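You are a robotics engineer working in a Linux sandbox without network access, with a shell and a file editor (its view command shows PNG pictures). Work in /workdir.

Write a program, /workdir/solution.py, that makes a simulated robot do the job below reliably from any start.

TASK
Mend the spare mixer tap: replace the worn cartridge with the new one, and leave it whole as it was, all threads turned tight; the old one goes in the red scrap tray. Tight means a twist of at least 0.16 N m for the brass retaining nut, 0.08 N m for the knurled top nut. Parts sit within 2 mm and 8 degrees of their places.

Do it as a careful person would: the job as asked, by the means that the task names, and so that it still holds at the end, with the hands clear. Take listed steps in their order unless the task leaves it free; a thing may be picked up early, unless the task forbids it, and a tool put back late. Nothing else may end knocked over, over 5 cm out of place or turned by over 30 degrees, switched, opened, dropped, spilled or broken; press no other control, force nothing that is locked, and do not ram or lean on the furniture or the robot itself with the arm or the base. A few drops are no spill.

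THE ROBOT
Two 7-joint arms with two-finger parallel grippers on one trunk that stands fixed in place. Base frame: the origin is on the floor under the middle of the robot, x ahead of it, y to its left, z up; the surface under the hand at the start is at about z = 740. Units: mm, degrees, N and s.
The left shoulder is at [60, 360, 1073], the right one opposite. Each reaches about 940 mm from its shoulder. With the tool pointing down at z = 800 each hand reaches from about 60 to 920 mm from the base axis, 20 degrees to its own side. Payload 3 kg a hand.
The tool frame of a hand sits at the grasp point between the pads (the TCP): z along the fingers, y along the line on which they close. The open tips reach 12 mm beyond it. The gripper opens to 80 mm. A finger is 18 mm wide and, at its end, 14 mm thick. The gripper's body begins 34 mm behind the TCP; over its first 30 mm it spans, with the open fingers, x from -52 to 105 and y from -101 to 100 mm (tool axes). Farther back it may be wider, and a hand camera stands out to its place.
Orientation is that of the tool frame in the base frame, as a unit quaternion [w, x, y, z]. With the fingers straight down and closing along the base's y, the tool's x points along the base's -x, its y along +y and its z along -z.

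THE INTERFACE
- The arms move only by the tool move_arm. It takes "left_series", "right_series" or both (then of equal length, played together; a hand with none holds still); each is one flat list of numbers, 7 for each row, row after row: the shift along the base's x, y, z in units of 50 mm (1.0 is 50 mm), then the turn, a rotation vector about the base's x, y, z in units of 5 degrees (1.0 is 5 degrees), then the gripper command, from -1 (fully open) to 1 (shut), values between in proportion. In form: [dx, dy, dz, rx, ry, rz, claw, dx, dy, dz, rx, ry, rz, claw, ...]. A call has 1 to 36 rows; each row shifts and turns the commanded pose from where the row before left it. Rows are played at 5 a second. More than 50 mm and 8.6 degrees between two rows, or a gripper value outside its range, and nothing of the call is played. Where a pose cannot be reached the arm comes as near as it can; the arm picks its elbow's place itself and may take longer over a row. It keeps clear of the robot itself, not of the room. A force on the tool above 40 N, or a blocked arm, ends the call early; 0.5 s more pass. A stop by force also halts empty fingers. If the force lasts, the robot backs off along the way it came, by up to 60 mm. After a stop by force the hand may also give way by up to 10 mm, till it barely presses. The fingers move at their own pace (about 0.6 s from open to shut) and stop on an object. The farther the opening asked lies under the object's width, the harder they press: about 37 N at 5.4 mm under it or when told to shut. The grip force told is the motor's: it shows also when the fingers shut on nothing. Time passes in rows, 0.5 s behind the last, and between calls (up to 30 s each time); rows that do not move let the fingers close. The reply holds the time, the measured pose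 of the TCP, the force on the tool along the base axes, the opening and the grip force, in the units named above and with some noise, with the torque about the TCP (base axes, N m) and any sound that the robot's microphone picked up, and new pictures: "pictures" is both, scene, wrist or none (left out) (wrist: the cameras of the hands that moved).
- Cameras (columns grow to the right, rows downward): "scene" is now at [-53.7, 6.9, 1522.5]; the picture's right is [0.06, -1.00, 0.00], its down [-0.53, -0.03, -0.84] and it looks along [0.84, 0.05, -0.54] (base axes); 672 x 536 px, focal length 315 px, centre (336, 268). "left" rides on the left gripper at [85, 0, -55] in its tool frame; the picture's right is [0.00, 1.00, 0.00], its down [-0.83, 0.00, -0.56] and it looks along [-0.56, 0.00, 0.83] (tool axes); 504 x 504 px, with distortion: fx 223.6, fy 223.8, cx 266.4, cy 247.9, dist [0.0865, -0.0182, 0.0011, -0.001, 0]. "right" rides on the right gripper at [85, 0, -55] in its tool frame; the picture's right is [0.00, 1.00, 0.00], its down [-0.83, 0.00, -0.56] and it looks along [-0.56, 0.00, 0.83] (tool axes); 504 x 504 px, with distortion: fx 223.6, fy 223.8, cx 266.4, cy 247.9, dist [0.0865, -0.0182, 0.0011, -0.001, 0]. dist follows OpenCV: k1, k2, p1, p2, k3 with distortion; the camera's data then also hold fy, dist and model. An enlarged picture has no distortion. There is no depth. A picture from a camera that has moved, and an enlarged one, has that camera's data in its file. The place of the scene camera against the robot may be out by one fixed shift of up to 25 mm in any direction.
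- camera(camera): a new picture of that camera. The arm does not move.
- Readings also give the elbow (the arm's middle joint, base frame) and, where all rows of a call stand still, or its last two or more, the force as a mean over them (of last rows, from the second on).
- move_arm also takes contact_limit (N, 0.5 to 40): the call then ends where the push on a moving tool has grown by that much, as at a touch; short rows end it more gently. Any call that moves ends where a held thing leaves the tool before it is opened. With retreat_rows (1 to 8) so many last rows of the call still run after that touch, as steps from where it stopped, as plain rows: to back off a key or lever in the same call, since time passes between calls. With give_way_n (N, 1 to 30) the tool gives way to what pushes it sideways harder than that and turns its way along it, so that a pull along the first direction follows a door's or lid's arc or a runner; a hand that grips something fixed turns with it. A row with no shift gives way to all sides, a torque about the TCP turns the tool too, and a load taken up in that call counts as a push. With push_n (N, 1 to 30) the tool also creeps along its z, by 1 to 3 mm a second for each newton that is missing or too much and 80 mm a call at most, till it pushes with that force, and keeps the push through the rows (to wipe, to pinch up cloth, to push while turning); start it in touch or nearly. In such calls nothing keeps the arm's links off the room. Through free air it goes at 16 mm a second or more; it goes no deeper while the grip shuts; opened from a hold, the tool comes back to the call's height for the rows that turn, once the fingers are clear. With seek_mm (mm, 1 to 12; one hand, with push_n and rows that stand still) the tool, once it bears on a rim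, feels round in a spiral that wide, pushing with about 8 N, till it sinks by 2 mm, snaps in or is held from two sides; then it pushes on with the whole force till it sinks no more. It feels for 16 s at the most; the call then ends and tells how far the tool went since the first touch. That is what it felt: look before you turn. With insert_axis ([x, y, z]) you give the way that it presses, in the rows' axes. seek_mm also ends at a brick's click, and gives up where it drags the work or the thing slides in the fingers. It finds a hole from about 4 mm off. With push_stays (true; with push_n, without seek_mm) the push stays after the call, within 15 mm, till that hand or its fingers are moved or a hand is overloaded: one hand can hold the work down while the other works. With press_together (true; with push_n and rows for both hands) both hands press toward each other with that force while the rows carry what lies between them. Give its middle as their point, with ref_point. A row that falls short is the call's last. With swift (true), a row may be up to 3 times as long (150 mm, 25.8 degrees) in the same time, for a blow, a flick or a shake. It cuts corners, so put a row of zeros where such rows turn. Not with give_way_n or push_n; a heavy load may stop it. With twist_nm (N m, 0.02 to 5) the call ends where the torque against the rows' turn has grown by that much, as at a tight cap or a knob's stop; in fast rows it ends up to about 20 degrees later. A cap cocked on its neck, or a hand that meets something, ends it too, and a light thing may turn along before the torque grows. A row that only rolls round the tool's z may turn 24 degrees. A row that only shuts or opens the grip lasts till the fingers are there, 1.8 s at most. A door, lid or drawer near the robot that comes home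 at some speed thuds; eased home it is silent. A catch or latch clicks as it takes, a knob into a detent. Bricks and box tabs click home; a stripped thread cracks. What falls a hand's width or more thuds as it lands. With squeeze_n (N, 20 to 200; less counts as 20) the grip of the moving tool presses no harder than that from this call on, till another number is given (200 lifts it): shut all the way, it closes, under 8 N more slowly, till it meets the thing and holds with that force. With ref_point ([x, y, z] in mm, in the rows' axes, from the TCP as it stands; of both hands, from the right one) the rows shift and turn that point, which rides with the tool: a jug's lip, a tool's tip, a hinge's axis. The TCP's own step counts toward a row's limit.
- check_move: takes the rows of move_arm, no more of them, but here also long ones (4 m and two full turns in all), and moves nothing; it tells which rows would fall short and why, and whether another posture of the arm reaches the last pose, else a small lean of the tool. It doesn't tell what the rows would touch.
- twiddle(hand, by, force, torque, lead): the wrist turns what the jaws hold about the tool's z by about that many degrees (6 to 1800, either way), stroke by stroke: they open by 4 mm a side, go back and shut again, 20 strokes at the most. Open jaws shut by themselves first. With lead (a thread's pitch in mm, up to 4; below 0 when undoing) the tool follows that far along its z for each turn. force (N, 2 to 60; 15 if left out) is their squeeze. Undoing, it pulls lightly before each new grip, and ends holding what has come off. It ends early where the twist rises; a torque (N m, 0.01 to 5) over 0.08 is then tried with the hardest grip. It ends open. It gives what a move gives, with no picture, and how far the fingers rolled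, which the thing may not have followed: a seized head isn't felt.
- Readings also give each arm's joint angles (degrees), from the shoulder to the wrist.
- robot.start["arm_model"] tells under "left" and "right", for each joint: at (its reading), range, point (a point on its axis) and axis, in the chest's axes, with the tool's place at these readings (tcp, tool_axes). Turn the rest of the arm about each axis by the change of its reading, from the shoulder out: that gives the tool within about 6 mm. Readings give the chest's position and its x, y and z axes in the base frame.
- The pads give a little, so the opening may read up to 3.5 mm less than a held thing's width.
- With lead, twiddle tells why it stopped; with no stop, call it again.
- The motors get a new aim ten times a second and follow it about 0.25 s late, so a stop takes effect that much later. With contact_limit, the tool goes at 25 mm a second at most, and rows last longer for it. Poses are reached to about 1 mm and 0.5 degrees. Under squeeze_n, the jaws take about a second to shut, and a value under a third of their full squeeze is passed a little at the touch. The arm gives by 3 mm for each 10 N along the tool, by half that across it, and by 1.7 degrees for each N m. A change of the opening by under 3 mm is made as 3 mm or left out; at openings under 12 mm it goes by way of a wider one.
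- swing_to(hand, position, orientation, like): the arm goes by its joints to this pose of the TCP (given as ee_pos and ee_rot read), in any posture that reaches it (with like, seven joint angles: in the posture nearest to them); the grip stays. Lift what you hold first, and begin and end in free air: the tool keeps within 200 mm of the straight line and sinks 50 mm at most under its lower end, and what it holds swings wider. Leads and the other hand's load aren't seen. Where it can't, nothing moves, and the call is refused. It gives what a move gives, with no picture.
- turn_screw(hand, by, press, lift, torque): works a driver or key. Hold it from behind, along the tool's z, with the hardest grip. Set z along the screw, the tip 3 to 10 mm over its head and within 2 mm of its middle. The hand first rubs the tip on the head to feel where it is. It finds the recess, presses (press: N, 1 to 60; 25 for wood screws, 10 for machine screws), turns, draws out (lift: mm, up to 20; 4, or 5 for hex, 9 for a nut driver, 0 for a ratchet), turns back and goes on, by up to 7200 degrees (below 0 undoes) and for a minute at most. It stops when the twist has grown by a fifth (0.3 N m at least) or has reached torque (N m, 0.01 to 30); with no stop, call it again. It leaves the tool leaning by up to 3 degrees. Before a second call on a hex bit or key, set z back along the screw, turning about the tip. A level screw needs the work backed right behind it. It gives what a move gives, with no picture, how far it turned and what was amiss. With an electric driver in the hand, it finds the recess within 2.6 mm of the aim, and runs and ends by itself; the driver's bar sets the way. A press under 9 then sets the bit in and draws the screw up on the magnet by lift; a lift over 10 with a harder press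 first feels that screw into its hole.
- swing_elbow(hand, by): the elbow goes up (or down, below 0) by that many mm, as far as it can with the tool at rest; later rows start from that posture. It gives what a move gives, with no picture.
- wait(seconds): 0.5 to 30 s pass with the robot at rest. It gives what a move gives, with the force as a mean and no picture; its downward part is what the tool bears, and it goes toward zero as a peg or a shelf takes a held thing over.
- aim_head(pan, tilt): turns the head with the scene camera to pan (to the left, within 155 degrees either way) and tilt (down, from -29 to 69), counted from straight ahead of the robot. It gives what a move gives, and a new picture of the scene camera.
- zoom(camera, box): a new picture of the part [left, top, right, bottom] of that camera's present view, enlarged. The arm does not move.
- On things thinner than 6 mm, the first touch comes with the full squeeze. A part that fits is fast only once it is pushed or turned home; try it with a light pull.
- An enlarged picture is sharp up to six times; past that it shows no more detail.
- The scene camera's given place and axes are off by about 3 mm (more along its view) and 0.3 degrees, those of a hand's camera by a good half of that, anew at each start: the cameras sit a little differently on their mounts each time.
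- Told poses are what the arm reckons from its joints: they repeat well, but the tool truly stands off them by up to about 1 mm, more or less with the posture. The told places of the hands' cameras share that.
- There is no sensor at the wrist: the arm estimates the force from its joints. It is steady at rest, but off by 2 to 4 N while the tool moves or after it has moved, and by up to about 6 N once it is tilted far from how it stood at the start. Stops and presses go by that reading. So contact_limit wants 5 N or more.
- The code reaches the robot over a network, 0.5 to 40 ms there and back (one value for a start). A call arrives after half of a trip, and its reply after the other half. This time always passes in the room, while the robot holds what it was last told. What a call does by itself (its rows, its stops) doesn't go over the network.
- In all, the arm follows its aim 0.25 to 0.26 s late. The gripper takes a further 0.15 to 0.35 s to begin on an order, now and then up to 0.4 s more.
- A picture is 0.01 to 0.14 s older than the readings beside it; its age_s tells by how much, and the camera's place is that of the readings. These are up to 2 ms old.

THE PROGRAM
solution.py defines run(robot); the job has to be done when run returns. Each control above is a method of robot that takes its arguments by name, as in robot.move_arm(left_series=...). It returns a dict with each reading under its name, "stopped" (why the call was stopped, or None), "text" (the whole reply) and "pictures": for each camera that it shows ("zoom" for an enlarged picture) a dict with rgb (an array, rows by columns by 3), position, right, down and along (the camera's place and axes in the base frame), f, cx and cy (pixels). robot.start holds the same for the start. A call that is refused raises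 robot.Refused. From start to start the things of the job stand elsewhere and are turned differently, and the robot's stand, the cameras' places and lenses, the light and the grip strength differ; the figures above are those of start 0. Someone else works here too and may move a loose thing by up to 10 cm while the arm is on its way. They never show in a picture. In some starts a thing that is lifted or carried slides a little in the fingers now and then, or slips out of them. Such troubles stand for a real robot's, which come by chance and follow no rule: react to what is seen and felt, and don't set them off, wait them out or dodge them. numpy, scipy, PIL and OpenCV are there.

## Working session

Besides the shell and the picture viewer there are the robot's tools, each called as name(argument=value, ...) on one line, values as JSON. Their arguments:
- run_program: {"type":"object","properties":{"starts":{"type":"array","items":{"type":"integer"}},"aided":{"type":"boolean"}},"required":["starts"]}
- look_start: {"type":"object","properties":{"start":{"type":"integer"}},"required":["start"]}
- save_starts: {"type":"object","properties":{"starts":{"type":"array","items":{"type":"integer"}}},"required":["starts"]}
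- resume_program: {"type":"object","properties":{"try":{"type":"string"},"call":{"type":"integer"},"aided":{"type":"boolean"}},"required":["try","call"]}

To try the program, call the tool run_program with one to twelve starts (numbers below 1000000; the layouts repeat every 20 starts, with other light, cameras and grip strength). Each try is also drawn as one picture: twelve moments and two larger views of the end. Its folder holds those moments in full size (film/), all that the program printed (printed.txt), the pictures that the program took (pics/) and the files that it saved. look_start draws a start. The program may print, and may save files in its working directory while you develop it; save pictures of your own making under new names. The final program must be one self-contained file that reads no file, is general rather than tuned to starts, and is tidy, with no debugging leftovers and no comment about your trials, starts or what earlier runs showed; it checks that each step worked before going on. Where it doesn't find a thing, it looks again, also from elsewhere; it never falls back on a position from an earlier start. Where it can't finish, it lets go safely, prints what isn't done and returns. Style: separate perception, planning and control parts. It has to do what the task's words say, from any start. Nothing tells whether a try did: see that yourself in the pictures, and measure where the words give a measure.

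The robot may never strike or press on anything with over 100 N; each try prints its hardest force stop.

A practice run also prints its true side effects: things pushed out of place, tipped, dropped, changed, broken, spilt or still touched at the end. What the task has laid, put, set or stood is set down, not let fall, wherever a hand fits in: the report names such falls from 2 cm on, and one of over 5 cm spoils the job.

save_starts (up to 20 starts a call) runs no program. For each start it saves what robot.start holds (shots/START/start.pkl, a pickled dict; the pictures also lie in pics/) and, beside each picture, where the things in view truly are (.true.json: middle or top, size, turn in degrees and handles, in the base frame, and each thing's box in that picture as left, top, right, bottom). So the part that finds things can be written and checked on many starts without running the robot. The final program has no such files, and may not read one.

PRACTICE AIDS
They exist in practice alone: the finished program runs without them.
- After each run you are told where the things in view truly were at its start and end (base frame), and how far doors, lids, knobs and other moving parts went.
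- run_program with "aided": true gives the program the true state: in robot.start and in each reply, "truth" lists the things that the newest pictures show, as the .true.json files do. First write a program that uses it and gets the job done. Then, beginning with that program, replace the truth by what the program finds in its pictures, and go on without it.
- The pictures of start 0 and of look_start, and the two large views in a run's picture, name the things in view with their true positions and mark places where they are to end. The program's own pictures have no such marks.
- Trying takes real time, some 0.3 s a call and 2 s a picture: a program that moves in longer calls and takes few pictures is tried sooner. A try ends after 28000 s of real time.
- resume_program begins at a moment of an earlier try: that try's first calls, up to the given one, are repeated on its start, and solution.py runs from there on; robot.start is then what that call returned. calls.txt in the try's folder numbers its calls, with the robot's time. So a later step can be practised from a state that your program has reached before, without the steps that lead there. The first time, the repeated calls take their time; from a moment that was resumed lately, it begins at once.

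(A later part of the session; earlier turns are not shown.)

```bash
cd /workdir && ls && wc -l src/*.py && grep -v '^  [0-9]\|^    #' runs/071_start413/log.txt | head -120
```

```text
__pycache__
build.sh
dev
last.sh
lg.sh
mont.py
pics
runs
shots
solution.py
src
start0
tmp
  114 src/10_head.py
  135 src/20_shape.py
  142 src/30_parts.py
   98 src/40_view.py
   88 src/50_fit.py
  280 src/55_eye.py
  393 src/60_plan.py
  292 src/70_arm.py
  383 src/80_job.py
 1925 total
> survey 
> note_table 
> remove top nut
> take_off top nut
   = seat top nut [ -0.07  -0.06 160.91] yaw -0.0 tilt 0.0 tap [782.69 136.82 730.19] yaw 0.9 tilt 0.0
> set_down left 
   = held top nut [-1.54  0.11 15.9 ] [ 0.34 -0.41  0.35]
> remove lever
> take_off lever
   = seat lever [  0.53   0.08 147.16] yaw 0.9 tilt 5.0 tap [782.75 136.8  730.18] yaw 1.0 tilt 0.0
> set_down left 
! check_load left the lever slipped out of the fingers
> free_hands 
> hunt lever
   = examined [561.84  23.94 745.18] 0.66 [586.89  16.48 730.25] yaw -6.0 tilt 0.0 0
> remove lever
> remove dome cover
> take_off dome cover
   = seat dome cover [  0.19   0.04 128.01] yaw -0.0 tilt 0.0 tap [782.8  136.86 729.86] yaw 1.0 tilt 0.0
> set_down left 
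   = held dome cover [ 0.71  0.04 12.6 ] [-0.   -0.26 -0.07]
> remove brass nut
> take_off brass nut
   = seat brass nut [ -0.3   -0.07 123.34] yaw 0.2 tilt 0.0 tap [782.56 136.76 730.06] yaw 1.0 tilt 0.0
> set_down left 
   = held brass nut [ 0.44  0.05 19.31] [-0.    0.04  0.41]
> scrap worn cartridge
> take_off worn cartridge
   = seat worn cartridge [ 0.05  0.   86.36] yaw 0.3 tilt 0.0 tap [782.63 136.77 730.2 ] yaw 1.0 tilt 0.0
! take_off worn cartridge the worn cartridge does not come off
> free_hands 
> scrap worn cartridge
> take_off worn cartridge
   = seat worn cartridge [-0.31  0.75 94.7 ] yaw -0.2 tilt 0.0 tap [782.71 136.84 730.08] yaw 1.0 tilt 0.0
> find_tray left
! find_tray left the worn cartridge slipped out of the fingers
> free_hands 
> hunt worn cartridge
   = examined [670.67 -64.3  745.08] 0.0 [668.81 -59.27 712.19] yaw -148.9 tilt 44.8 45
   = examined [723.74 793.5  745.08] 0.26 [720.42 783.86 822.34] yaw -132.5 tilt 0.0 180
   = examined [647.5  780.06 745.08] 0.26 [643.58 750.78 743.93] yaw 1.0 tilt 88.9 89
   = examined [520.27  49.89 745.08] 0.0 [499.33   9.2  717.6 ] yaw -173.2 tilt 32.2 32
   = examined [ 695.9  -109.3   765.08] 0.0 [ 722.85 -104.05  744.22] yaw 89.3 tilt 79.7 100
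   = examined [586.89  16.48 765.08] 0.0 [554.45  14.08 770.81] yaw -96.7 tilt 27.4 153
   = examined [783.49  91.85 765.08] 0.0 [766.84  89.82 735.81] yaw 99.0 tilt 86.0 94
   = examined [737.72 136.06 765.08] 0.09 [791.57 148.39 744.89] yaw -145.6 tilt 43.7 44
   = examined [782.71 136.84 873.08] 0.36 [776.44 148.43 874.35] yaw 74.3 tilt 29.3 151
! hunt worn cartridge the worn cartridge is nowhere to be seen
> free_hands 
> hunt worn cartridge
   = examined [573.94 187.67 745.08] 0.0 [600.86 172.03 703.72] yaw -129.6 tilt 28.6 29
   = examined [487.02   9.93 745.08] 0.0 [540.14  23.01 714.9 ] yaw -165.1 tilt 51.3 51
   = examined [333.2  724.34 745.08] 0.0 [334.79 681.4  739.75] yaw 100.6 tilt 87.3 87
   = examined [646.06 779.5  745.08] 0.26 [640.04 750.64 746.37] yaw -178.8 tilt 89.2 89
   = examined [ 695.9  -109.3   765.08] 0.0 [ 727.84 -102.39  733.66] yaw 90.3 tilt 84.9 85
   = examined [586.89  16.48 765.08] 0.0 [559.86  16.43 766.31] yaw -67.9 tilt 19.8 160
   = examined [783.49  91.85 765.08] 0.11 [780.22 131.47 733.67] yaw 81.5 tilt 12.0 12
   = examined [737.72 136.06 765.08] 0.11 [793.49 126.71 745.61] yaw 161.4 tilt 43.1 43
   = examined [782.71 136.84 873.08] 0.28 [777.99 137.54 865.29] yaw 61.5 tilt 29.2 151
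! hunt worn cartridge the worn cartridge is nowhere to be seen
> free_hands 
> hunt worn cartridge
   = examined [575.03 188.72 745.08] 0.0 [590.71 172.66 723.87] yaw -118.6 tilt 30.1 30
   = examined [486.47  10.81 745.08] 0.0 [540.77  22.67 709.49] yaw -172.3 tilt 49.6 50
   = examined [331.19 728.   745.08] 0.0 [334.76 709.24 717.03] yaw 118.0 tilt 33.8 34
   = examined [647.93 782.53 745.08] 0.0 [645.7  750.98 741.47] yaw 0.6 tilt 88.9 89
   = examined [ 695.9  -109.3   765.08] 0.0 [ 729.85 -159.29  734.08] yaw -87.9 tilt 87.8 92
   = examined [586.89  16.48 765.08] 0.0 [554.7   14.11 768.93] yaw 75.0 tilt 27.1 153
   = examined [783.49  91.85 765.08] 0.0 [768.    90.15 736.27] yaw 105.5 tilt 86.4 94
   = examined [737.72 136.06 765.08] 0.11 [791.41 149.24 746.18] yaw -146.4 tilt 44.8 45
   = examined [782.71 136.84 873.08] 0.35 [779.53 137.78 864.24] yaw -58.2 tilt 16.9 163
! hunt worn cartridge the worn cartridge is nowhere to be seen
> free_hands 
> hunt worn cartridge
   = examined [574.88 188.94 745.08] 0.0 [598.56 169.07 705.5 ] yaw 45.0 tilt 26.8 27
   = examined [486.68  11.4  745.08] 0.0 [541.59  24.67 701.07] yaw -159.7 tilt 49.7 50
   = examined [334.87 723.15 745.08] 0.0 [330.69 713.93 726.39] yaw 102.1 tilt 28.9 29
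   = examined [353.91 -16.19 745.08] 0.0 [336.6   16.77 800.19] yaw 106.3 tilt 7.0 173
   = examined [ 695.9  -109.3   765.08] 0.0 [ 692.33 -126.93  787.22] yaw 86.0 tilt 27.5 153
   = examined [586.89  16.48 765.08] 0.0 [576.53  16.81 719.37] yaw -92.9 tilt 28.8 29
   = examined [783.49  91.85 765.08] 0.11 [786.55 130.58 737.02] yaw 95.5 tilt 15.5 16
   = examined [737.72 136.06 765.08] 0.21 [748.   144.65 794.33] yaw -166.5 tilt 41.4 139
   = examined [782.71 136.84 873.08] 0.07 [802.32 123.96 763.81] yaw 22.7 tilt 72.7 107
! hunt worn cartridge the worn cartridge is nowhere to be seen
> free_hands 
> hunt worn cartridge
   = examined [574.45 188.03 745.08] 0.0 [603.61 172.45 701.54] yaw 32.0 tilt 29.8 30
   = examined [485.49  10.57 745.08] 0.0 [539.45  22.67 712.3 ] yaw -168.6 tilt 52.3 52
   = examined [354.93  -5.05 745.08] 0.0 [349.36  -5.78 722.63] yaw -120.6 tilt 42.0 42
   = examined [332.49 728.95 745.08] 0.29 [321.24 729.34 809.04] yaw -63.7 tilt 0.0 180
   = examined [ 695.9  -109.3   765.08] 0.0 [726.19 -85.42 736.19] yaw 91.3 tilt 81.5 82
   = examined [586.89  16.48 765.08] 0.0 [571.52   8.93 708.1 ] yaw 67.8 tilt 26.6 27
   = examined [783.49  91.85 765.08] 0.0 [766.66  89.65 739.46] yaw -76.5 tilt 85.8 94
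   = examined [737.72 136.06 765.08] 0.12 [791.95 148.51 745.33] yaw -146.1 tilt 44.5 44
   = examined [782.71 136.84 873.08] 0.16 [778.73 135.39 834.03] yaw -114.5 tilt 0.0 180
! hunt worn cartridge the worn cartridge is nowhere to be seen
> free_hands 
> hunt worn cartridge
   = examined [486.12   9.52 745.08] 0.0 [541.72  24.4  698.41] yaw -173.0 tilt 47.0 47
   = examined [573.94 188.45 745.08] 0.0 [555.95 169.48 743.82] yaw -160.7 tilt 87.3 93
   = examined [355.21  -1.06 745.08] 0.0 [329.18 -30.55 697.44] yaw -121.0 tilt 55.8 56
   = examined [331.48 727.1  745.08] 0.0 [333.76 685.53 741.74] yaw 102.7 tilt 83.4 83
   = examined [ 695.9  -109.3   765.08] 0.0 [ 713.96 -133.2   751.97] yaw 92.1 tilt 25.1 155
   = examined [586.89  16.48 765.08] 0.0 [559.73  13.54 806.99] yaw -151.1 tilt 0.0 180
   = examined [783.49  91.85 765.08] 0.12 [785.92 131.26 735.59] yaw 171.8 tilt 14.9 15
   = examined [737.72 136.06 765.08] 0.14 [790.04 125.15 750.27] yaw 150.7 tilt 41.7 42
   = examined [782.71 136.84 873.08] 0.14 [779.   139.87 833.65] yaw -175.9 tilt 0.0 180
! hunt worn cartridge the worn cartridge is nowhere to be seen
> free_hands 
> hunt worn cartridge
   = examined [574.55 188.4  745.08] 0.0 [601.21 172.23 706.17] yaw -59.9 tilt 30.6 31
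   = examined [486.87   8.49 745.08] 0.0 [488.06   2.54 725.52] yaw 12.4 tilt 0.0 0
   = examined [353.55   0.34 745.08] 0.0 [333.53 -19.65 681.02] yaw -95.0 tilt 34.5 34
   = examined [332.56 726.69 745.08] 0.0 [320.7  729.26 806.39] yaw -58.9 tilt 0.0 180
   = examined [ 695.9  -109.3   765.08] 0.0 [727.61 -93.92 735.05] yaw 93.4 tilt 78.5 79
   = examined [586.89  16.48 765.08] 0.0 [558.74  28.59 770.66] yaw 68.2 tilt 20.6 159
   = examined [783.49  91.85 765.08] 0.04 [762.97  89.39 744.04] yaw 102.1 tilt 89.5 91
   = examined [737.72 136.06 765.08] 0.1 [792.42 148.78 744.76] yaw -147.0 tilt 44.9 45
   = examined [782.71 136.84 873.08] 0.4 [776.68 148.13 874.41] yaw 66.7 tilt 28.4 152
> scrap worn cartridge
```

```bash
cd /workdir && cat src/80_job.py
```

```text
# ======================================================================== the job

COVERS = (TOP_NUT, LEVER, DOME, BRASS_NUT)
TRIES = 14
LOOK_OPENING = 66.0


class Job:
    def __init__(self, robot):
        self.robot, self.bench = robot, Bench()
        self.arms = [Arm(robot, side) for side in ("left", "right")]        # the one that works on the tap comes first
        self.eyes = {arm: Eye(robot, arm) for arm in self.arms}
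        self.lookouts = []                  # arms and poses, each with its picture of the table as it was at first
        self.misses = Counter()             # part -> how often in a row it could not be found or picked up
        self.agenda = [*((self.remove, part) for part in COVERS), (self.scrap, WORN),
                       *((self.install, part) for part in (NEW, *COVERS[::-1])), (self.recheck, LEVER)]

    def other(self, arm):
        return self.arms[arm is self.arms[0]]

    def nearest(self, place):
        return min(self.arms, key=lambda arm: level_distance(arm.shoulder, place))

    def rest(self, arm, *busy):
        pose = rest_pose(arm, self.other(arm).aim.p, *busy)
        if norm(arm.aim.p - pose.p) > 20:
            with suppress(OutOfReach):
                arm.go(*plan_route(self.bench, arm, pose))
        if arm.contorted:
            arm.swing(pose)

    def get_ready(self, arm, goal):
        """Have the other arm out of the way, and this one in a posture that leaves its joints room."""
        self.rest(self.other(arm), goal.p)
        if arm.contorted:
            self.rest(arm)

    def travel(self, arm, goal):
        self.get_ready(arm, goal)
        arm.go(*plan_route(self.bench, arm, goal), opening=None if arm.load else LOOK_OPENING)

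    def can_travel(self, arm, goal, then):
        self.get_ready(arm, goal)
        return arm.reaches([*plan_route(self.bench, arm, goal), then])

    # ---------------------------------------------------------------- looking

    def survey(self):
        """Calibrate the cameras, and find the tap, the new cartridge and the scrap tray."""
        bench, uncalibrated = self.bench, set(self.arms)
        for poses in zip(*map(survey_poses, self.arms)):
            views = {}
            for arm, pose in zip(self.arms, poses):
                arm.go(pose)
                if arm in uncalibrated and self.eyes[arm].calibrate():
                    uncalibrated.remove(arm)
                views[arm] = self.eyes[arm].look(pose.at_height(bench.table).p + 60 * X, 330)
            bench.overviews += views.values()
            bench.tap = bench.tap or spot_tap(views.values(), bench.fitted, bench.table)
            for arm, view in views.items():
                bench.tray = bench.tray or spot_tray(self.eyes[arm], view, bench.table)
                bench.holder = bench.holder or spot_spare(self.eyes[arm], view, bench.table)
            if bench.tap and bench.tray and bench.holder and not uncalibrated:
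                bench.loose[NEW] = bench.holder
                self.arms.sort(key=lambda arm: unfitness(bench, arm))
                return
        raise Trouble("the tap, the new cartridge or the scrap tray is not to be seen")

    def look_out(self, arm, pose):
        self.travel(arm, pose)
        return self.eyes[arm].look(pose(70 * Z), 600)

    def note_table(self):
        """Take pictures of the table while nothing has been moved yet."""
        self.lookouts = [(arm, pose, self.look_out(arm, pose))
                         for arm in self.arms[::-1] for pose in lookout_poses(self.bench, arm)]
        self.bench.overviews += [view for *_, view in self.lookouts]

    def find_tap(self):
        """Hover over the tap and measure where it stands. Sightings that agree are averaged."""
        arm, bench = self.arms[0], self.bench
        for aside in (0, 0, 30, -30):
            self.travel(arm, within_reach(arm, bench.tap @ fingers_down([0, aside, OVER_TAP])))
            seen = measure_stand(self.eyes[arm], bench.fitted, bench.tap)
            if seen:
                change = twist_between(bench.tap, seen)
                bench.tap = moved(bench.tap, change / 4) if norm(change) < 2.2 else seen
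                if norm(change) < 15:
                    return
        raise Trouble("the tap is not to be seen")

    def inspect(self, part):
        """Measure a part at the top of the tap; gives its pose, or None if it is not there."""
        self.find_tap()
        bench, view = self.bench, self.eyes[self.arms[0]].look(self.bench.tap(150 * Z), 40)
        bench.tap = measure_neck(view, bench.fitted, bench.tap)
        pose = measure_fitted(view, part, bench.fitted, bench.tap)
        if pose:
            bench.forget(part)
            bench.fitted[part] = bench.tap.inverse() @ pose
        return pose

    def measure(self, arm, part, just_found=False):
        """Measure a loose part from where the hand is."""
        known = self.bench.loose[part]
        pose = measure_loose(self.close_view(arm, known(part.middle), part.radius + 18, part), part, known)
        if not (pose or just_found):
            raise Lost(part, known.p, "is not where it was")
        self.bench.loose[part] = pose or known

    def close_view(self, arm, place, radius, part):
        """A picture in which to look for a part on the table, with allowance for what the other things hide."""
        bench, view = self.bench, self.eyes[arm].look(place, radius)
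        others = [(other.shape, pose) for other, pose in bench.loose.items() if other is not part]
        view.erase(TRAY_SHAPE, bench.tray)
        for shape, pose in ((tap_shape(bench.fitted, True), bench.tap), *others):
            if level_distance(pose.p, place) < radius + 110:
                view.erase(shape, pose)
                view.blocker.join(shape, pose, edges=False)
        return view

    def find_tray(self, arm):
        bench, eye = self.bench, self.eyes[arm]
        for aside in (0, 60, -60):
            self.travel(arm, within_reach(arm, fingers_down(bench.tray.p + [-50, aside, OVER_TAP])))
            tray = spot_tray(eye, eye.look(bench.tray.p, 260), bench.table)
            if tray:
                bench.tray = tray
                return
        raise Trouble("the scrap tray is not to be seen")

    def examine(self, part, place):
        """The best fit of a part that may lie anyhow near a place."""
        arm, bench, views = self.nearest(place), self.bench, []
        for viewpoint in close_viewpoints(bench, place, self.misses[part]):
            self.travel(arm, within_reach(arm, viewpoint))
            views.append(self.close_view(arm, place, 80, part))
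        levels = [TRAY_FLOOR / 2, PLATE_TOP][:2 if level_distance(place, bench.tap.p) < 140 else 1]
        return fit_stray(views, part, place, np.add(bench.table, levels))

    def hunt(self, part):
        """Look for a lost part on the tap, and wherever the table no longer looks as it did at first.
        Each search in vain makes a fainter likeness do, for a part that hardly stands out from the table."""
        bench, last, sightings, fit = self.bench, self.bench.lost[part], [], Fit(None, 0.0)
        if level_distance(last, bench.tap.p) < 60 and self.inspect(part):
            return
        for arm, pose, before in self.lookouts[::-1]:
            now = self.look_out(arm, pose)
            sightings += changes(before, now, bench.tap, bench.expected_changes() + self.eyes[arm].finger_corners())
        for place in places_to_search(bench, sightings, last):
            if fit.score < FAIR:
                with suppress(OutOfReach):
                    fit = max(fit, self.examine(part, place), key=lambda found: found.score)
        if fit.score < max(FAINT, LIKELY - 0.03 * self.misses[part]):
            self.misses[part] += 1
            raise Trouble(f"the {part.name} is nowhere to be seen")
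        bench.forget(part)
        bench.loose[part] = fit.pose
        bench.strays.add(part)

    def check_load(self, arm):
        """Measure how the part sits in the fingers."""
        pose = self.eyes[arm].held_pose()
        arm.load_pose, arm.load_seen = pose or arm.load_pose, bool(pose)
        if not pose:
            arm.play([0.0])

    # ---------------------------------------------------------------- handling

    def take_off(self, part):
        arm, bench, pose = self.arms[0], self.bench, self.inspect(part)
        if not pose:
            raise Lost(part, bench.tap.p, "is not on the tap")
        rise, spin = bench.fitted[part].p[2] - part.seat, bench.tap.yaw - pose.yaw
        arm.grasp(grip_on(part, pose, spin - wrap(spin, part.period) if part.period else spin))
        if part.pitch:
            unscrew(arm, rise, bench.table + OVER_TAP)
        elif not arm.draw_out(bench.table + OVER_TAP, 21):
            raise Trouble(f"the {part.name} does not come off")
        bench.forget(part)
        return arm

    def choose_grip(self, part, arms):
        """The best grip that an arm can get to. One that has failed twice makes way for the next."""
        for arm, grip in itertools.islice(plan_grips(self.bench, arms, part), (self.misses[part] - 1) // 2 % 3, 40):
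            if self.can_travel(arm, grip.standoff(20), grip.tool):
                return arm, grip
        raise Trouble(f"there is no room for a hand at the {part.name}")

    def pick_up(self, part, arms):
        bench, just_found = self.bench, part in self.bench.strays
        bench.strays.discard(part)
        self.misses[part] += 1
        arm, grip = self.choose_grip(part, arms)
        self.travel(arm, grip.standoff(20))
        self.measure(arm, part, just_found)
        arm, grip = self.choose_grip(part, [arm])
        if norm(rotvec(grip.tool.R @ arm.aim.R.T)) > 15:
            self.travel(arm, grip.standoff(20))
        arm.grasp(grip)
        if not arm.draw_out(arm.aim.p[2] + (22 if grip.tool.tilt > 160 else 6), 15):
            raise Trouble(f"the {part.name} is stuck")
        bench.forget(part)
        self.misses[part] = 0
        return arm

    def take(self, part, arm):
        """Take a part from where it is; gives the arm that holds it. That is this one if it can be,
        unless the part lies on its head and has to be handed over to it."""
        for holder in self.arms:
            if holder.load is part:
                return holder
        if part in self.bench.fitted:
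            return self.take_off(part)
        arms = [arm, self.other(arm)]
        return self.pick_up(part, arms[::-1] if self.bench.loose[part].tilt > 135 else arms)

    def choose_rest(self, arm, place):
        for tool in plan_rest(self.bench, arm, place):
            if self.can_travel(arm, tool.shifted(HOVER * Z), tool):
                return tool
        self.bench.taken.append(place)
        raise Trouble(f"the {arm.load.name} cannot be brought to its place")

    def set_down(self, arm, place):
        """Lower the load till it bears on its place, and let go. One that hangs askew swings level on the way."""
        part, bench = arm.load, self.bench
        self.travel(arm, self.choose_rest(arm, place).shifted(HOVER * Z))
        self.check_load(arm)
        goal = self.choose_rest(arm, place)
        if norm(rotvec(goal.R @ arm.aim.R.T)) > 8 or arm.aim.p[2] < goal.p[2] + 10:
            self.travel(arm, goal.shifted(HOVER * Z))
        if not arm.feel(goal.shifted(3 * Z), 10, 5):
            arm.feel(goal.at_height(place[2] + 4), 7, 1)
        elif arm.load_seen and arm.pose.p[2] > goal.p[2] + 8:
            bench.taken.append(place)
            raise Trouble(f"something is in the way where the {part.name} is to stand")
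        bench.loose[part] = settled(part, arm.pose @ arm.load_pose, place[2])
        arm.withdraw()

    def park(self, arm, *others):
        """Set the load down on the table, within reach of the other arms given, and be sure of how it lies."""
        part, place = arm.load, parking_place(self.bench, arm, *others)
        self.set_down(arm, place)
        if self.bench.loose[part].tilt > 5 or not arm.load_seen:
            self.bench.lose(part, place)
            self.hunt(part)

    def hand_over(self, giver):
        """Pass a part that was taken upside down to the other hand; gives the arm that holds it then."""
        part, taker = giver.load, self.other(giver)
        self.travel(giver, plan_handover(self.bench, giver)[0])
        self.check_load(giver)
        if not can_hand_over(giver):
            return giver
        offer, meeting = plan_handover(self.bench, giver)
        giver.go(offer)
        taker.go(meeting @ Pose(-150 * Z), meeting @ Pose(-45 * Z), opening=LOOK_OPENING)
        giver.settle()
        expected = giver.pose @ giver.load_pose
        fit = fit_part(self.eyes[taker].look(expected(part.middle), part.radius + 18), part, expected, span=5)
        if fit.score < FAINT:
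            raise Trouble(f"the {part.name} is not held out as it should be")
        taker.grasp(grip_on(part, fit.pose, (fit.pose.inverse() @ meeting).yaw))
        giver.free_place = giver.aim(-120 * Z)
        giver.withdraw()
        return taker

    def fetch(self, arm, part):
        """Get a part into this arm's hand, by way of the table if it lies wrong or out of that arm's reach."""
        for _ in range(5):
            holder = self.take(part, arm)
            if can_hand_over(holder):
                holder = self.hand_over(holder)
            if holder is arm and has_working_grip(arm):
                return
            self.park(holder, arm)
        raise Trouble(f"the {part.name} cannot be gripped as it has to be")

    # ---------------------------------------------------------------- steps

    def remove(self, part):
        bench, arm = self.bench, self.arms[0]
        if part not in bench.loose or (part in bench.strays and bench.is_in_the_way(part)):
            self.park(self.take(part, arm), arm)

    def scrap(self, part):
        bench, nearest = self.bench, self.nearest(self.bench.tray.p)
        if part in bench.strays or not bench.in_tray(part):
            arm = self.take(part, nearest)
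            if not reaches_tray(bench, arm):
                self.park(arm, nearest)
                arm = self.take(part, nearest)
            self.find_tray(arm)
            self.set_down(arm, scrap_place(bench, arm))
        self.find_tray(nearest)
        self.measure(nearest, part)
        if not bench.in_tray(part):
            raise Trouble(f"the {part.name} is not in the scrap tray")

    def install(self, part):
        arm, bench = self.arms[0], self.bench
        self.fetch(arm, part)
        self.find_tap()
        self.check_load(arm)
        if not has_working_grip(arm):
            raise Trouble(f"the {part.name} has shifted in the fingers")
        seat, goal = plan_fitting(bench, arm)
        self.travel(arm, goal.at_height(arm.aim.p[2]))
        bench.fitted[part] = seat
        put_on(arm, goal)
        if part.pitch:
            screw_on(arm, bench.tap((part.seat + part.grip) * Z))
        arm.withdraw()
        if part.snaps and not arm.heard_snap:
            snap_home(arm, part, bench.tap @ Pose(seat.p))
        if not self.inspect(part):
            raise Lost(part, bench.tap.p, "did not stay on the tap")
        if not bench.is_home(part):
            raise Trouble(f"the {part.name} is not home")

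    def recheck(self, part):
        """Tightening the top nut can drag the part under it aside; then both are put on once more."""
        if self.inspect(part) and not self.bench.is_home(part):
            self.agenda += [(self.remove, TOP_NUT), (self.install, part), (self.install, TOP_NUT)]

    def stand_clear(self):
        for arm in self.arms:
            self.rest(arm)

    # ---------------------------------------------------------------- recovery

    def free_hands(self, empty=True):
        """Bring both hands back to free air. What rests on something is let go; what does not is set down or kept."""
        bench = self.bench
        for arm in sorted(self.arms, key=lambda arm: arm.load is not None):
            if arm.load in bench.fitted and arm.draw_out(bench.table + OVER_TAP, 10):
                bench.forget(arm.load)
            if not arm.load or arm.load in (*bench.fitted, *bench.loose):
                arm.withdraw()
                continue
            self.check_load(arm)
            if empty:
                self.park(arm)

    def attempt(self, step, *arguments):
        """Do a step, recovering from what goes wrong; tells whether it worked."""
        for retry in range(TRIES):
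            try:
                if retry:
                    self.free_hands(empty=retry % 3 == 0)
                    for part in list(self.bench.lost):
                        self.hunt(part)
                step(*arguments)
                return True
            except (Trouble, self.robot.Refused) as trouble:
                print(f"Setback: {trouble}")
                if isinstance(trouble, Lost):
                    self.bench.lose(trouble.part, trouble.place)
        return False

    def give_up(self):
        for step in (self.free_hands, self.stand_clear):
            try:
                step()
            except (Trouble, self.robot.Refused) as trouble:
                print(f"While clearing the hands: {trouble}")

    def run(self):
        agenda = self.agenda
        if self.attempt(self.survey) and self.attempt(self.note_table):
            while agenda and self.attempt(*agenda[0]):
                del agenda[0]
            if agenda or not self.attempt(self.stand_clear):
                self.give_up()
        undone = ", ".join(f"{step.__name__} the {part.name}" for step, part in agenda)
        print(f"Not done: {undone}." if agenda else "The tap is mended, and the worn cartridge is in the scrap tray.")


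def run(robot):
    Job(robot).run()
```

```bash
cd /workdir && cat src/55_eye.py; grep -n "def close_viewpoints" -A32 src/60_plan.py; ls runs/071_start413 | head -30; ls runs/071_start413 | wc -l; ls runs/071_start413/pics | wc -l
```

```text
# ======================================================================== perception: recognition

class Eye:
    """A hand camera. It sits a little off its told place, which the finger pads reveal."""

    def __init__(self, robot, arm):
        self.robot, self.arm, self.lens = robot, arm, robot.start["pictures"][arm.side]
        told = Pose(self.lens["position"], np.array([self.lens[axis] for axis in ("right", "down", "along")]).T)
        self.mount = arm.pose.inverse() @ told

    def calibrate(self):
        self.arm.settle()
        tool, opening = self.arm.pose, self.arm.width
        views = [self.look(tool(side * (opening / 2 + 4) * Y), 22, Shape()) for side in (1, -1)]
        fit = search(views, pads_shape(opening), [tool], [7 * X, 7 * Y, 7 * Z], SHIFTS, step=0.8)
        if fit.score > 0.6:
            self.mount = fit.pose.inverse() @ views[0].camera
        return fit.score > 0.6

    def pixel(self, point):
        x, y, depth = (self.arm.pose @ self.mount).inverse()(point)
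        ray = np.array([x, y]) / max(depth, 20.0)
        square, (k1, k2) = min(ray @ ray, 2.0), self.lens.get("dist", (0, 0))[:2]
        return self.lens["f"] * ray * (1 + k1 * square + k2 * square ** 2) + (self.lens["cx"], self.lens["cy"]), depth

    def look(self, point, radius, blocker=None):
        """A picture of what lies within `radius` of a point, taken with the arm at rest."""
        self.arm.settle()
        size = np.array(self.lens["rgb"].shape[1::-1])
        centre, depth = self.pixel(point)
        half = int(np.clip(radius * self.lens["f"] / max(depth, 20.0), size.min() / 12, size.min() / 2 - 8))
        centre = np.clip(np.round(centre), half, size - half)
        box = [int(edge) for edge in (*(centre - half), *(centre + half))]
        picture = self.robot.zoom(camera=self.arm.side, box=box)["pictures"]["zoom"]
        return View(picture, self.arm.pose @ self.mount, blocker or self.hand_shape(self.arm.load))

    def hand_shape(self, load=None):
        shape = Shape().join(gripper_shape(self.arm.width), self.arm.pose)
        return shape.join(load.shape, self.arm.pose @ self.arm.load_pose) if load else shape

    def finger_corners(self):
        return [self.arm.pose(list(itertools.product(*box))) for box in finger_boxes(self.arm.width)]

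    def held_pose(self):
        """The pose of the held part in the tool's frame, or None if the picture does not show it."""
        self.arm.settle()
        part, tool = self.arm.load, self.arm.pose
        expected, (across, closing, along) = tool @ self.arm.load_pose, tool.R.T
        view = self.look(expected(part.middle), part.radius + 12, self.hand_shape())
        freedoms = SHIFTS + [np.r_[0, 0, 0, axis] for axis in (closing, expected.R[:, 2])[:2 if part.period else 1]]
        fit = turned_to_handle(view, part, search([view], part.shape, [expected], [2 * across, 2 * along], freedoms, step=1.0))
        if fit.score < CLEAR:
            view, pivot, slide = self.look(tool(10 * Z), 0.6 * part.length + 15, self.hand_shape()), tool(6 * Z), part.height / 8
            guesses = [Pose(pivot + slide * along, turn(closing, swing)) @ expected.shifted(-pivot) @ upright(0 * Z, spin)
                       for swing in range(-180, 180, 6) for spin in steps(40 * (part is LEVER), 8)]
            found = search([view], part.shape, guesses, [10 * across, (9 + slide) * along], ANYHOW, keep=8)
            fit = found if found.score > fit.score + 0.08 else fit
        return tool.inverse() @ fit.pose if fit.score > LIKELY else None


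def sweep(view, shape, poses, radius, step, freedoms=(SHIFT_X, SHIFT_Y, TURN_Z), keep=5):
    """The best fit within `radius` of any of the poses on their level; the area is searched in tiles."""
    tile = radius / np.ceil(radius / (25 * step))
    places = np.arange(tile - radius, radius, 2 * tile)
    guesses = [pose.shifted([x, y, 0]) for pose in poses for x in places for y in places]
    return search([view], shape, guesses, [tile * X, tile * Y], freedoms, step, keep)


def spun(pose, span, step):
    return [Pose(pose.p, turn(Z, a) @ pose.R) for a in steps(span, step)]


def is_red(r, g, b):
    return ((r + 8) * (b + 8) > 1.6 * (g + 8) ** 2) & (r > 1.4 * b + 5)


def is_blue(r, g, b):
    return (b > 1.8 * r + 5) & (b > 1.45 * g + 5)


def patches(view, colour, z, smallest, largest):
    """The middles of the coloured patches whose area in square mm would be in range on the level z."""
    mask = colour(*cv2.blur(view.rgb, (3, 3)).astype(float).transpose(2, 0, 1)).astype(np.uint8)
    _, _, stats, centres = cv2.connectedComponentsWithStats(cv2.morphologyEx(mask, cv2.MORPH_CLOSE, np.ones((5, 5))))
    places = [(view.on_level(centre, z), area) for centre, area in zip(centres[1:], stats[1:, cv2.CC_STAT_AREA])]
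    return [p for p, area in places if smallest < area / view.pixels_per_mm(p) ** 2 < largest]


def clutter(view, spot, reference):
    """Zero where the picture shows a disc of bare table like that at `reference`, up to 1 elsewhere."""
    disc = np.array([(x, y, 0) for x in steps(48, 2) for y in steps(48, 2) if np.hypot(x, y) <= 48])
    image = np.log(cv2.blur(view.rgb, (5, 5)).astype(np.float32) + 20)
    change = sample(image, view.project(spot + disc)) - np.median(sample(image, view.project(reference + disc)), 0)
    odd = (np.ptp(change, axis=1) > 0.22) | (np.abs(change.mean(1)) > 0.7)
    return float(np.where(view.shows(spot + disc), odd, 0.3).mean())


def turned_to_marks(view, pose):
    """A cartridge's pose, spun so that its two dark marks lie where the picture shows them."""
    mark = np.array([(0, 17.5, z) for z in range(14, 36)] + [(0, r, 36) for r in np.linspace(13.7, 16.8, 8)])
    points = np.array([mark @ turn(Z, a).T for a in range(360)]).reshape(-1, 3)
    hidden = NEW.shape.hides(points, pose.inverse()(view.camera.p)) | view.blocker.hides(pose(points), view.camera.p)
    light = np.log(sample(view.rgb, view.project(pose(points))).sum(1) + 30.0)
    light = np.where(hidden, np.nan, light).reshape(360, -1)
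    darkness = np.nansum(np.clip(np.minimum(np.roll(light, 5, 0), np.roll(light, -5, 0)) - light - 0.1, 0, 1), axis=1)
    darkness = sum(np.roll(darkness, shift) for shift in (-1, 0, 1, 179, 180, 181))
    return pose @ upright(0 * Z, wrap(darkness.argmax(), 180))


def turned_to_handle(view, part, fit):
    """A fit of the lever, spun round its hub to where the picture shows the handle."""
    def support(pose):
        outline = view.outline(part.shape, pose)
        return (edge_offsets(view, pose, outline, 3)[1] - 0.5).sum() if len(outline[0]) else 0

    if part is not LEVER:
        return fit
    fit = best(fit, search([view], part.shape, [fit.pose], [2 * X, 2 * Y, 2 * Z], ANYHOW, step=0.7))
    spins = sorted((fit.pose @ upright(0 * Z, spin) for spin in np.arange(0, 360, 1.5)), key=support)
    fits = [fit, *(refine([view], part.shape, pose, ANYHOW, slack=0.5) for pose in spins[-4:])]
    return max(fits, key=lambda found: support(found.pose))


def fit_part(view, part, guess, span=2.5, rise=0.0):
    """A part that stands about as guessed, though it may be turned, lean a little, or sit up to `rise` higher."""
    spans, freedoms = [span * X, span * Y, span / 2 * Z], SHIFTS + [TURN_Z]
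    fit = search([view], part.shape, [guess], spans, freedoms)
    if fit.score < SURE:
        guesses = spun(guess.shifted(rise / 2 * Z), 30 if part.period or guess.tilt > 20 else 0, 3)
        fit = best(fit, search([view], part.shape, guesses, spans[:2] + [(span + rise) / 2 * Z], freedoms))
    if part is NEW:
        fit = refine([view], part.shape, turned_to_marks(view, fit.pose), freedoms)
    leaning = refine([view], part.shape, fit.pose, ANYHOW, slack=2.5)
    return turned_to_handle(view, part, leaning if leaning.score > fit.score + 0.03 else fit)


def spot_tap(views, fitted, table):
    shape = tap_shape(fitted, True)
    fit = best(*(sweep(view, shape, spun(Pose(view.on_level(view.middle, table)), 30, 6), 350, 7, SHIFTS + [TURN_Z])
                 for view in views))
    return fit.pose if fit.score > FAINT else None


def spot_tray(eye, overview, table):
    for place in patches(overview, is_red, table + TRAY_RIM / 2, 7000, 40000):
        fit = sweep(eye.look(place, 150), TRAY_SHAPE, spun(Pose(place).at_height(table), 90, 4), 60, 4)
        if fit.score > LIKELY:
            return fit.pose
    return None


def spot_spare(eye, overview, table):
    for place in patches(overview, is_blue, table + 30, 90, 3500):
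        view = eye.look(place, 90)
        fit = sweep(view, NEW.shape, spun(Pose(place).at_height(table + HOLDER_FLOOR), 45, 15), 30, 2)
        if fit.score > LIKELY:
            return turned_to_marks(view, fit.pose)
    return None


def measure_stand(eye, fitted, guess):
    """The pose of the whole tap, which may have been pushed aside; None if it is not seen."""
    view, shape = eye.look(guess(50 * Z), 115), tap_shape(fitted, True)
    fit = search([view], shape, [guess], [4 * X, 4 * Y, 4 * Z], SHIFTS + [TURN_Z], step=2)
    if fit.score < SURE:
        fit = best(fit, search([view], shape, spun(guess, 4, 2), [15 * X, 15 * Y, 15 * Z], SHIFTS + [TURN_Z], step=3))
    if fit.score < LIKELY:
        fit = best(fit, sweep(eye.look(guess.p, 300), shape, spun(guess, 40, 4), 130, 5))
    return fit.pose if fit.score > FAINT else None


def measure_neck(view, fitted, tap):
    """The tap's pose, refined by a close picture of its top if that is clear."""
    fit = search([view], tap_shape(fitted, False), [tap], [X, Y, Z], SHIFTS, step=1)
    return moved(tap, twist_between(tap, fit.pose) / 2) if fit.score > CLEAR and norm(fit.pose.p - tap.p) < 1.5 else tap


def measure_fitted(view, part, fitted, tap):
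    """The pose of a part at the top of the tap, home or not; None if it is not there."""
    view.blocker.join(tap_shape({other: pose for other, pose in fitted.items() if other is not part}, False), tap)
    guess = tap @ fitted.get(part, Pose(part.seat * Z))
    sagging = [Pose(guess.p, tap.R @ turn(Y, -sag)) for sag in (2, 5)] if part is LEVER else []
    fit = best(*(fit_part(view, part, pose, rise=part.stroke + 8) for pose in (guess, *sagging)))
    return fit.pose if fit.score > (LIKELY if part in fitted else SURE) else None


def measure_loose(view, part, known):
    """A part on the table, measured anew. A cartridge may have tipped off its pins onto its edge,
    and the flat parts look much the same upside down, so that is tried too."""
    fit = fit_part(view, part, known, span=9)
    tipped = [Pose(R=turn(Y, lean)) for lean in (ON_EDGE, -ON_EDGE)]
    for change in tipped if part in CARTRIDGES else [Pose(part.height * Z, turn(X, 180))]:
        if fit.score < CLEAR:
            other = fit_part(view, part, known @ change, span=9)
            fit = other if other.score > fit.score + 0.08 else fit
    return squared(part, fit.pose) if fit.score > LIKELY else None


def squared(part, pose):
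    """The pose made level, where the part stands nearly flat on its foot or its head."""
    axis = pose.R[:, 2] * np.sign(pose.R[2, 2])
    if angle_between(axis, Z) > 6 or (part is LEVER and pose.tilt > 3):
        return pose
    R = turn(unit(np.cross(axis, Z)), angle_between(axis, Z)) @ pose.R
    return Pose(pose(part.middle) - R @ part.middle, R)


def is_new_cartridge(views, pose):
    """The two cartridges differ only in that the new one has a blue body."""
    points = pose(Shape(4.0).rings(*[(17.5, z) for z in range(8, 34, 4)]).points)
    return np.mean([is_blue(*sample(view.rgb, view.project(points)).astype(float).T) for view in views]) > 0.15


def attitudes(part, tilts, step):
    """Orientations at these tilts, about `step` degrees apart, without those that look alike."""
    for tilt in tilts:
        headings = np.linspace(0, 360, max(1, round(360 * np.sin(np.radians(tilt)) / step)), endpoint=False)
        spins = np.arange(0, part.period or 1, 60 if part.period == 180 else step)
        yield from (turn(Z, heading) @ turn(Y, tilt) @ turn(Z, spin) for heading in headings for spin in spins)


def leaning_attitudes(part):
    """Orientations in which a part may lean on something, its top up. The lever is propped at one end or the other."""
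    if part is LEVER:
        return [turn(Z, heading) @ turn(Y, slope) for heading in range(0, 360, 8) for slope in steps(24, 12)]
    return attitudes(part, range(15, 105, 15), 15)


def fit_stray(views, part, place, levels):
    """A part that lies anyhow near a place: flat on one of the levels, or else leaning on something."""
    def centred(R):
        return Pose(place - R @ part.centroid, R)

    def resting(R, level):
        return centred(R).at_height(level - (part.shape.points @ R[2]).min())

    def attempt(guesses, depth, step):
        fit = search(views, part.shape, guesses, [30 * X, 30 * Y, depth * Z], ANYHOW, step, keep=6)
        spins = np.arange(0, 180, 15) if part.period == 180 else [0]
        fit = best(*(refine(views, part.shape, fit.pose @ upright(0 * Z, spin), ANYHOW, 2.5) for spin in spins))
        return fit if fit.pose(part.shape.points)[:, 2].min() > min(levels) - 7 else Fit(fit.pose, 0.0)

    long = part.length > 60
    fit = best(*(attempt([resting(R, level) for R in attitudes(part, [tilt], 6 if long else 12) for level in levels], 2, 2)
                 for tilt in (0, 90, 180) if (part, tilt) != (LEVER, 90)))
    for flip in (turn(X, 0), turn(X, 180)) if fit.score < SURE else ():
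        leaning = attempt([centred(flip @ R).shifted(z * Z) for R in leaning_attitudes(part) for z in (-18, 18)], 16, 4)
        fit = best(fit, Fit(leaning.pose, 0.9 * leaning.score, leaning.count))
    if part in CARTRIDGES and is_new_cartridge(views, fit.pose) != (part is NEW):
        return Fit(fit.pose, 0.0)
    whole = sum(len(part.shape.seen_from(fit.pose.inverse()(view.camera.p))[0]) for view in views)
    return Fit(squared(part, fit.pose), fit.score * min(1.0, fit.count / (0.6 * whole)), fit.count)


def changes(before, now, tap, known):
    """Places on the table, each with its weight, at which a picture differs from an earlier one from the same pose.
    What lies within the outline of one of the known sets of points is left out."""
    def place_of(uv):
        high = now.on_level(uv, table + PLATE_TOP + 20)
        return high if (np.abs(tap.inverse()(high)[:2]) < PLATE).all() else now.on_level(uv, table + 15)

    table = tap.p[2]
    corners = np.float32(now.middle * [(0.5, 0.5), (1.5, 0.5), (1.5, 1.5), (0.5, 1.5)])
    warp = cv2.getPerspectiveTransform(np.float32([before.project(now.on_level(uv, table)) for uv in corners]), corners)
    old = cv2.warpPerspective(before.rgb, warp, now.rgb.shape[1::-1], borderMode=cv2.BORDER_REPLICATE)
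    old, new = (cv2.GaussianBlur(np.log(rgb + np.float32(25)), (0, 0), 0.8) for rgb in (old, now.rgb))
    new -= cv2.medianBlur(np.clip(128.5 + 128 * (new - old), 0, 255).astype(np.uint8), 61) / np.float32(128) - 1
    near = np.ones((3, 3))
    change = np.clip(np.maximum(new - cv2.dilate(old, near), cv2.erode(old, near) - new).max(2) / 0.12 - 1, 0, 1)
    change = cv2.morphologyEx(change, cv2.MORPH_OPEN, near)
    for points in known:
        outline = cv2.convexHull(np.clip(now.project(points), -1e4, 1e4).astype(np.int32))
        cv2.polylines(cv2.fillConvexPoly(change, outline, 0), [outline], True, 0, 11)
    scale = now.pixels_per_mm(now.on_level(now.middle, table))
    density = cv2.GaussianBlur(change, (0, 0), 18 * scale)
    peaks = np.argwhere((density > 0.02) & (density == cv2.dilate(density, np.ones((round(50 * scale),) * 2))))
    places = [(density[row, column], place_of((column, row))) for row, column in peaks]
    return [(weight, place) for weight, place in places if not now.blocker.hides(place[None], now.camera.p)[0]]
190:def close_viewpoints(bench, place, variant):
191-    """Two poses from which a place is seen from either side, and from above if it is behind the tap."""
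192-    x, y, z = bench.tap.inverse()(place)
193-    over = np.array([min(x + np.clip(x + 30, 0, 80), LEAFLET), y, max(OVER_TAP + 10, z + 100)])
194-    return [bench.tap @ fingers_down(over + side * (60 * Y + 20 * (-1) ** variant * X)) for side in (1, -1)]
195-
196-
197-def places_to_search(bench, sightings, last):
198-    """Where a lost part may lie: where the pictures have changed most, and then where they show little."""
199-    places, sightings = [], [s for s in sightings if abs(bench.tap.inverse()(s[1])[0]) < TABLE_DEPTH]
200-    while sightings and len(places) < 4:
201-        groups = [[s for s in sightings if level_distance(s[1], place) < 45] for _, place in sightings]
202-        weights, members = zip(*max(groups, key=lambda group: sum(weight ** 2 for weight, _ in group)))
203-        places.append(np.average(members, 0, np.square(weights)))
204-        sightings = [s for s in sightings if not any(s[1] is member for member in members)]
205-    hidden = [last, bench.holder.p, *(pose.p for pose in bench.loose.values()), *bench.tap(45 * np.array([X, -X, Y, -Y]))]
206-    hidden = [np.r_[place[:2], bench.table + 35] for place in hidden] + [bench.tap((TAP_RIM + 15) * Z)]
207-    return places + sorted(hidden, key=lambda place: level_distance(place, last))[:5]
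208-
209-
210-# ======================================================================== planning: grips and resting places
211-
212-STEEPEST = 55.0      # the hand's greatest pitch when it puts something down
213-
214-
215-@dataclass
216-class Grip:
217-    """A tool pose for taking a part that stands at `target`, and the jaws' opening on the way there."""
218-    part: Part
219-    target: Pose
220-    tool: Pose
221-    opening: float
222-
calls.txt
film
film.png
log.txt
o003_001.jpg
o005_003.jpg
o008_002.jpg
o010_004.jpg
o011_005.jpg
o012_006.jpg
o029_007.jpg
o030_008.jpg
o030_009.jpg
o050_010.jpg
o058_011.jpg
o059_012.jpg
o059_013.jpg
o059_014.jpg
o059_015.jpg
o059_016.jpg
o059_017.jpg
o059_018.jpg
o059_019.jpg
o087_020.jpg
o087_021.jpg
o093_022.jpg
o094_023.jpg
o094_024.jpg
o103_025.jpg
o111_026.jpg
482
484
```

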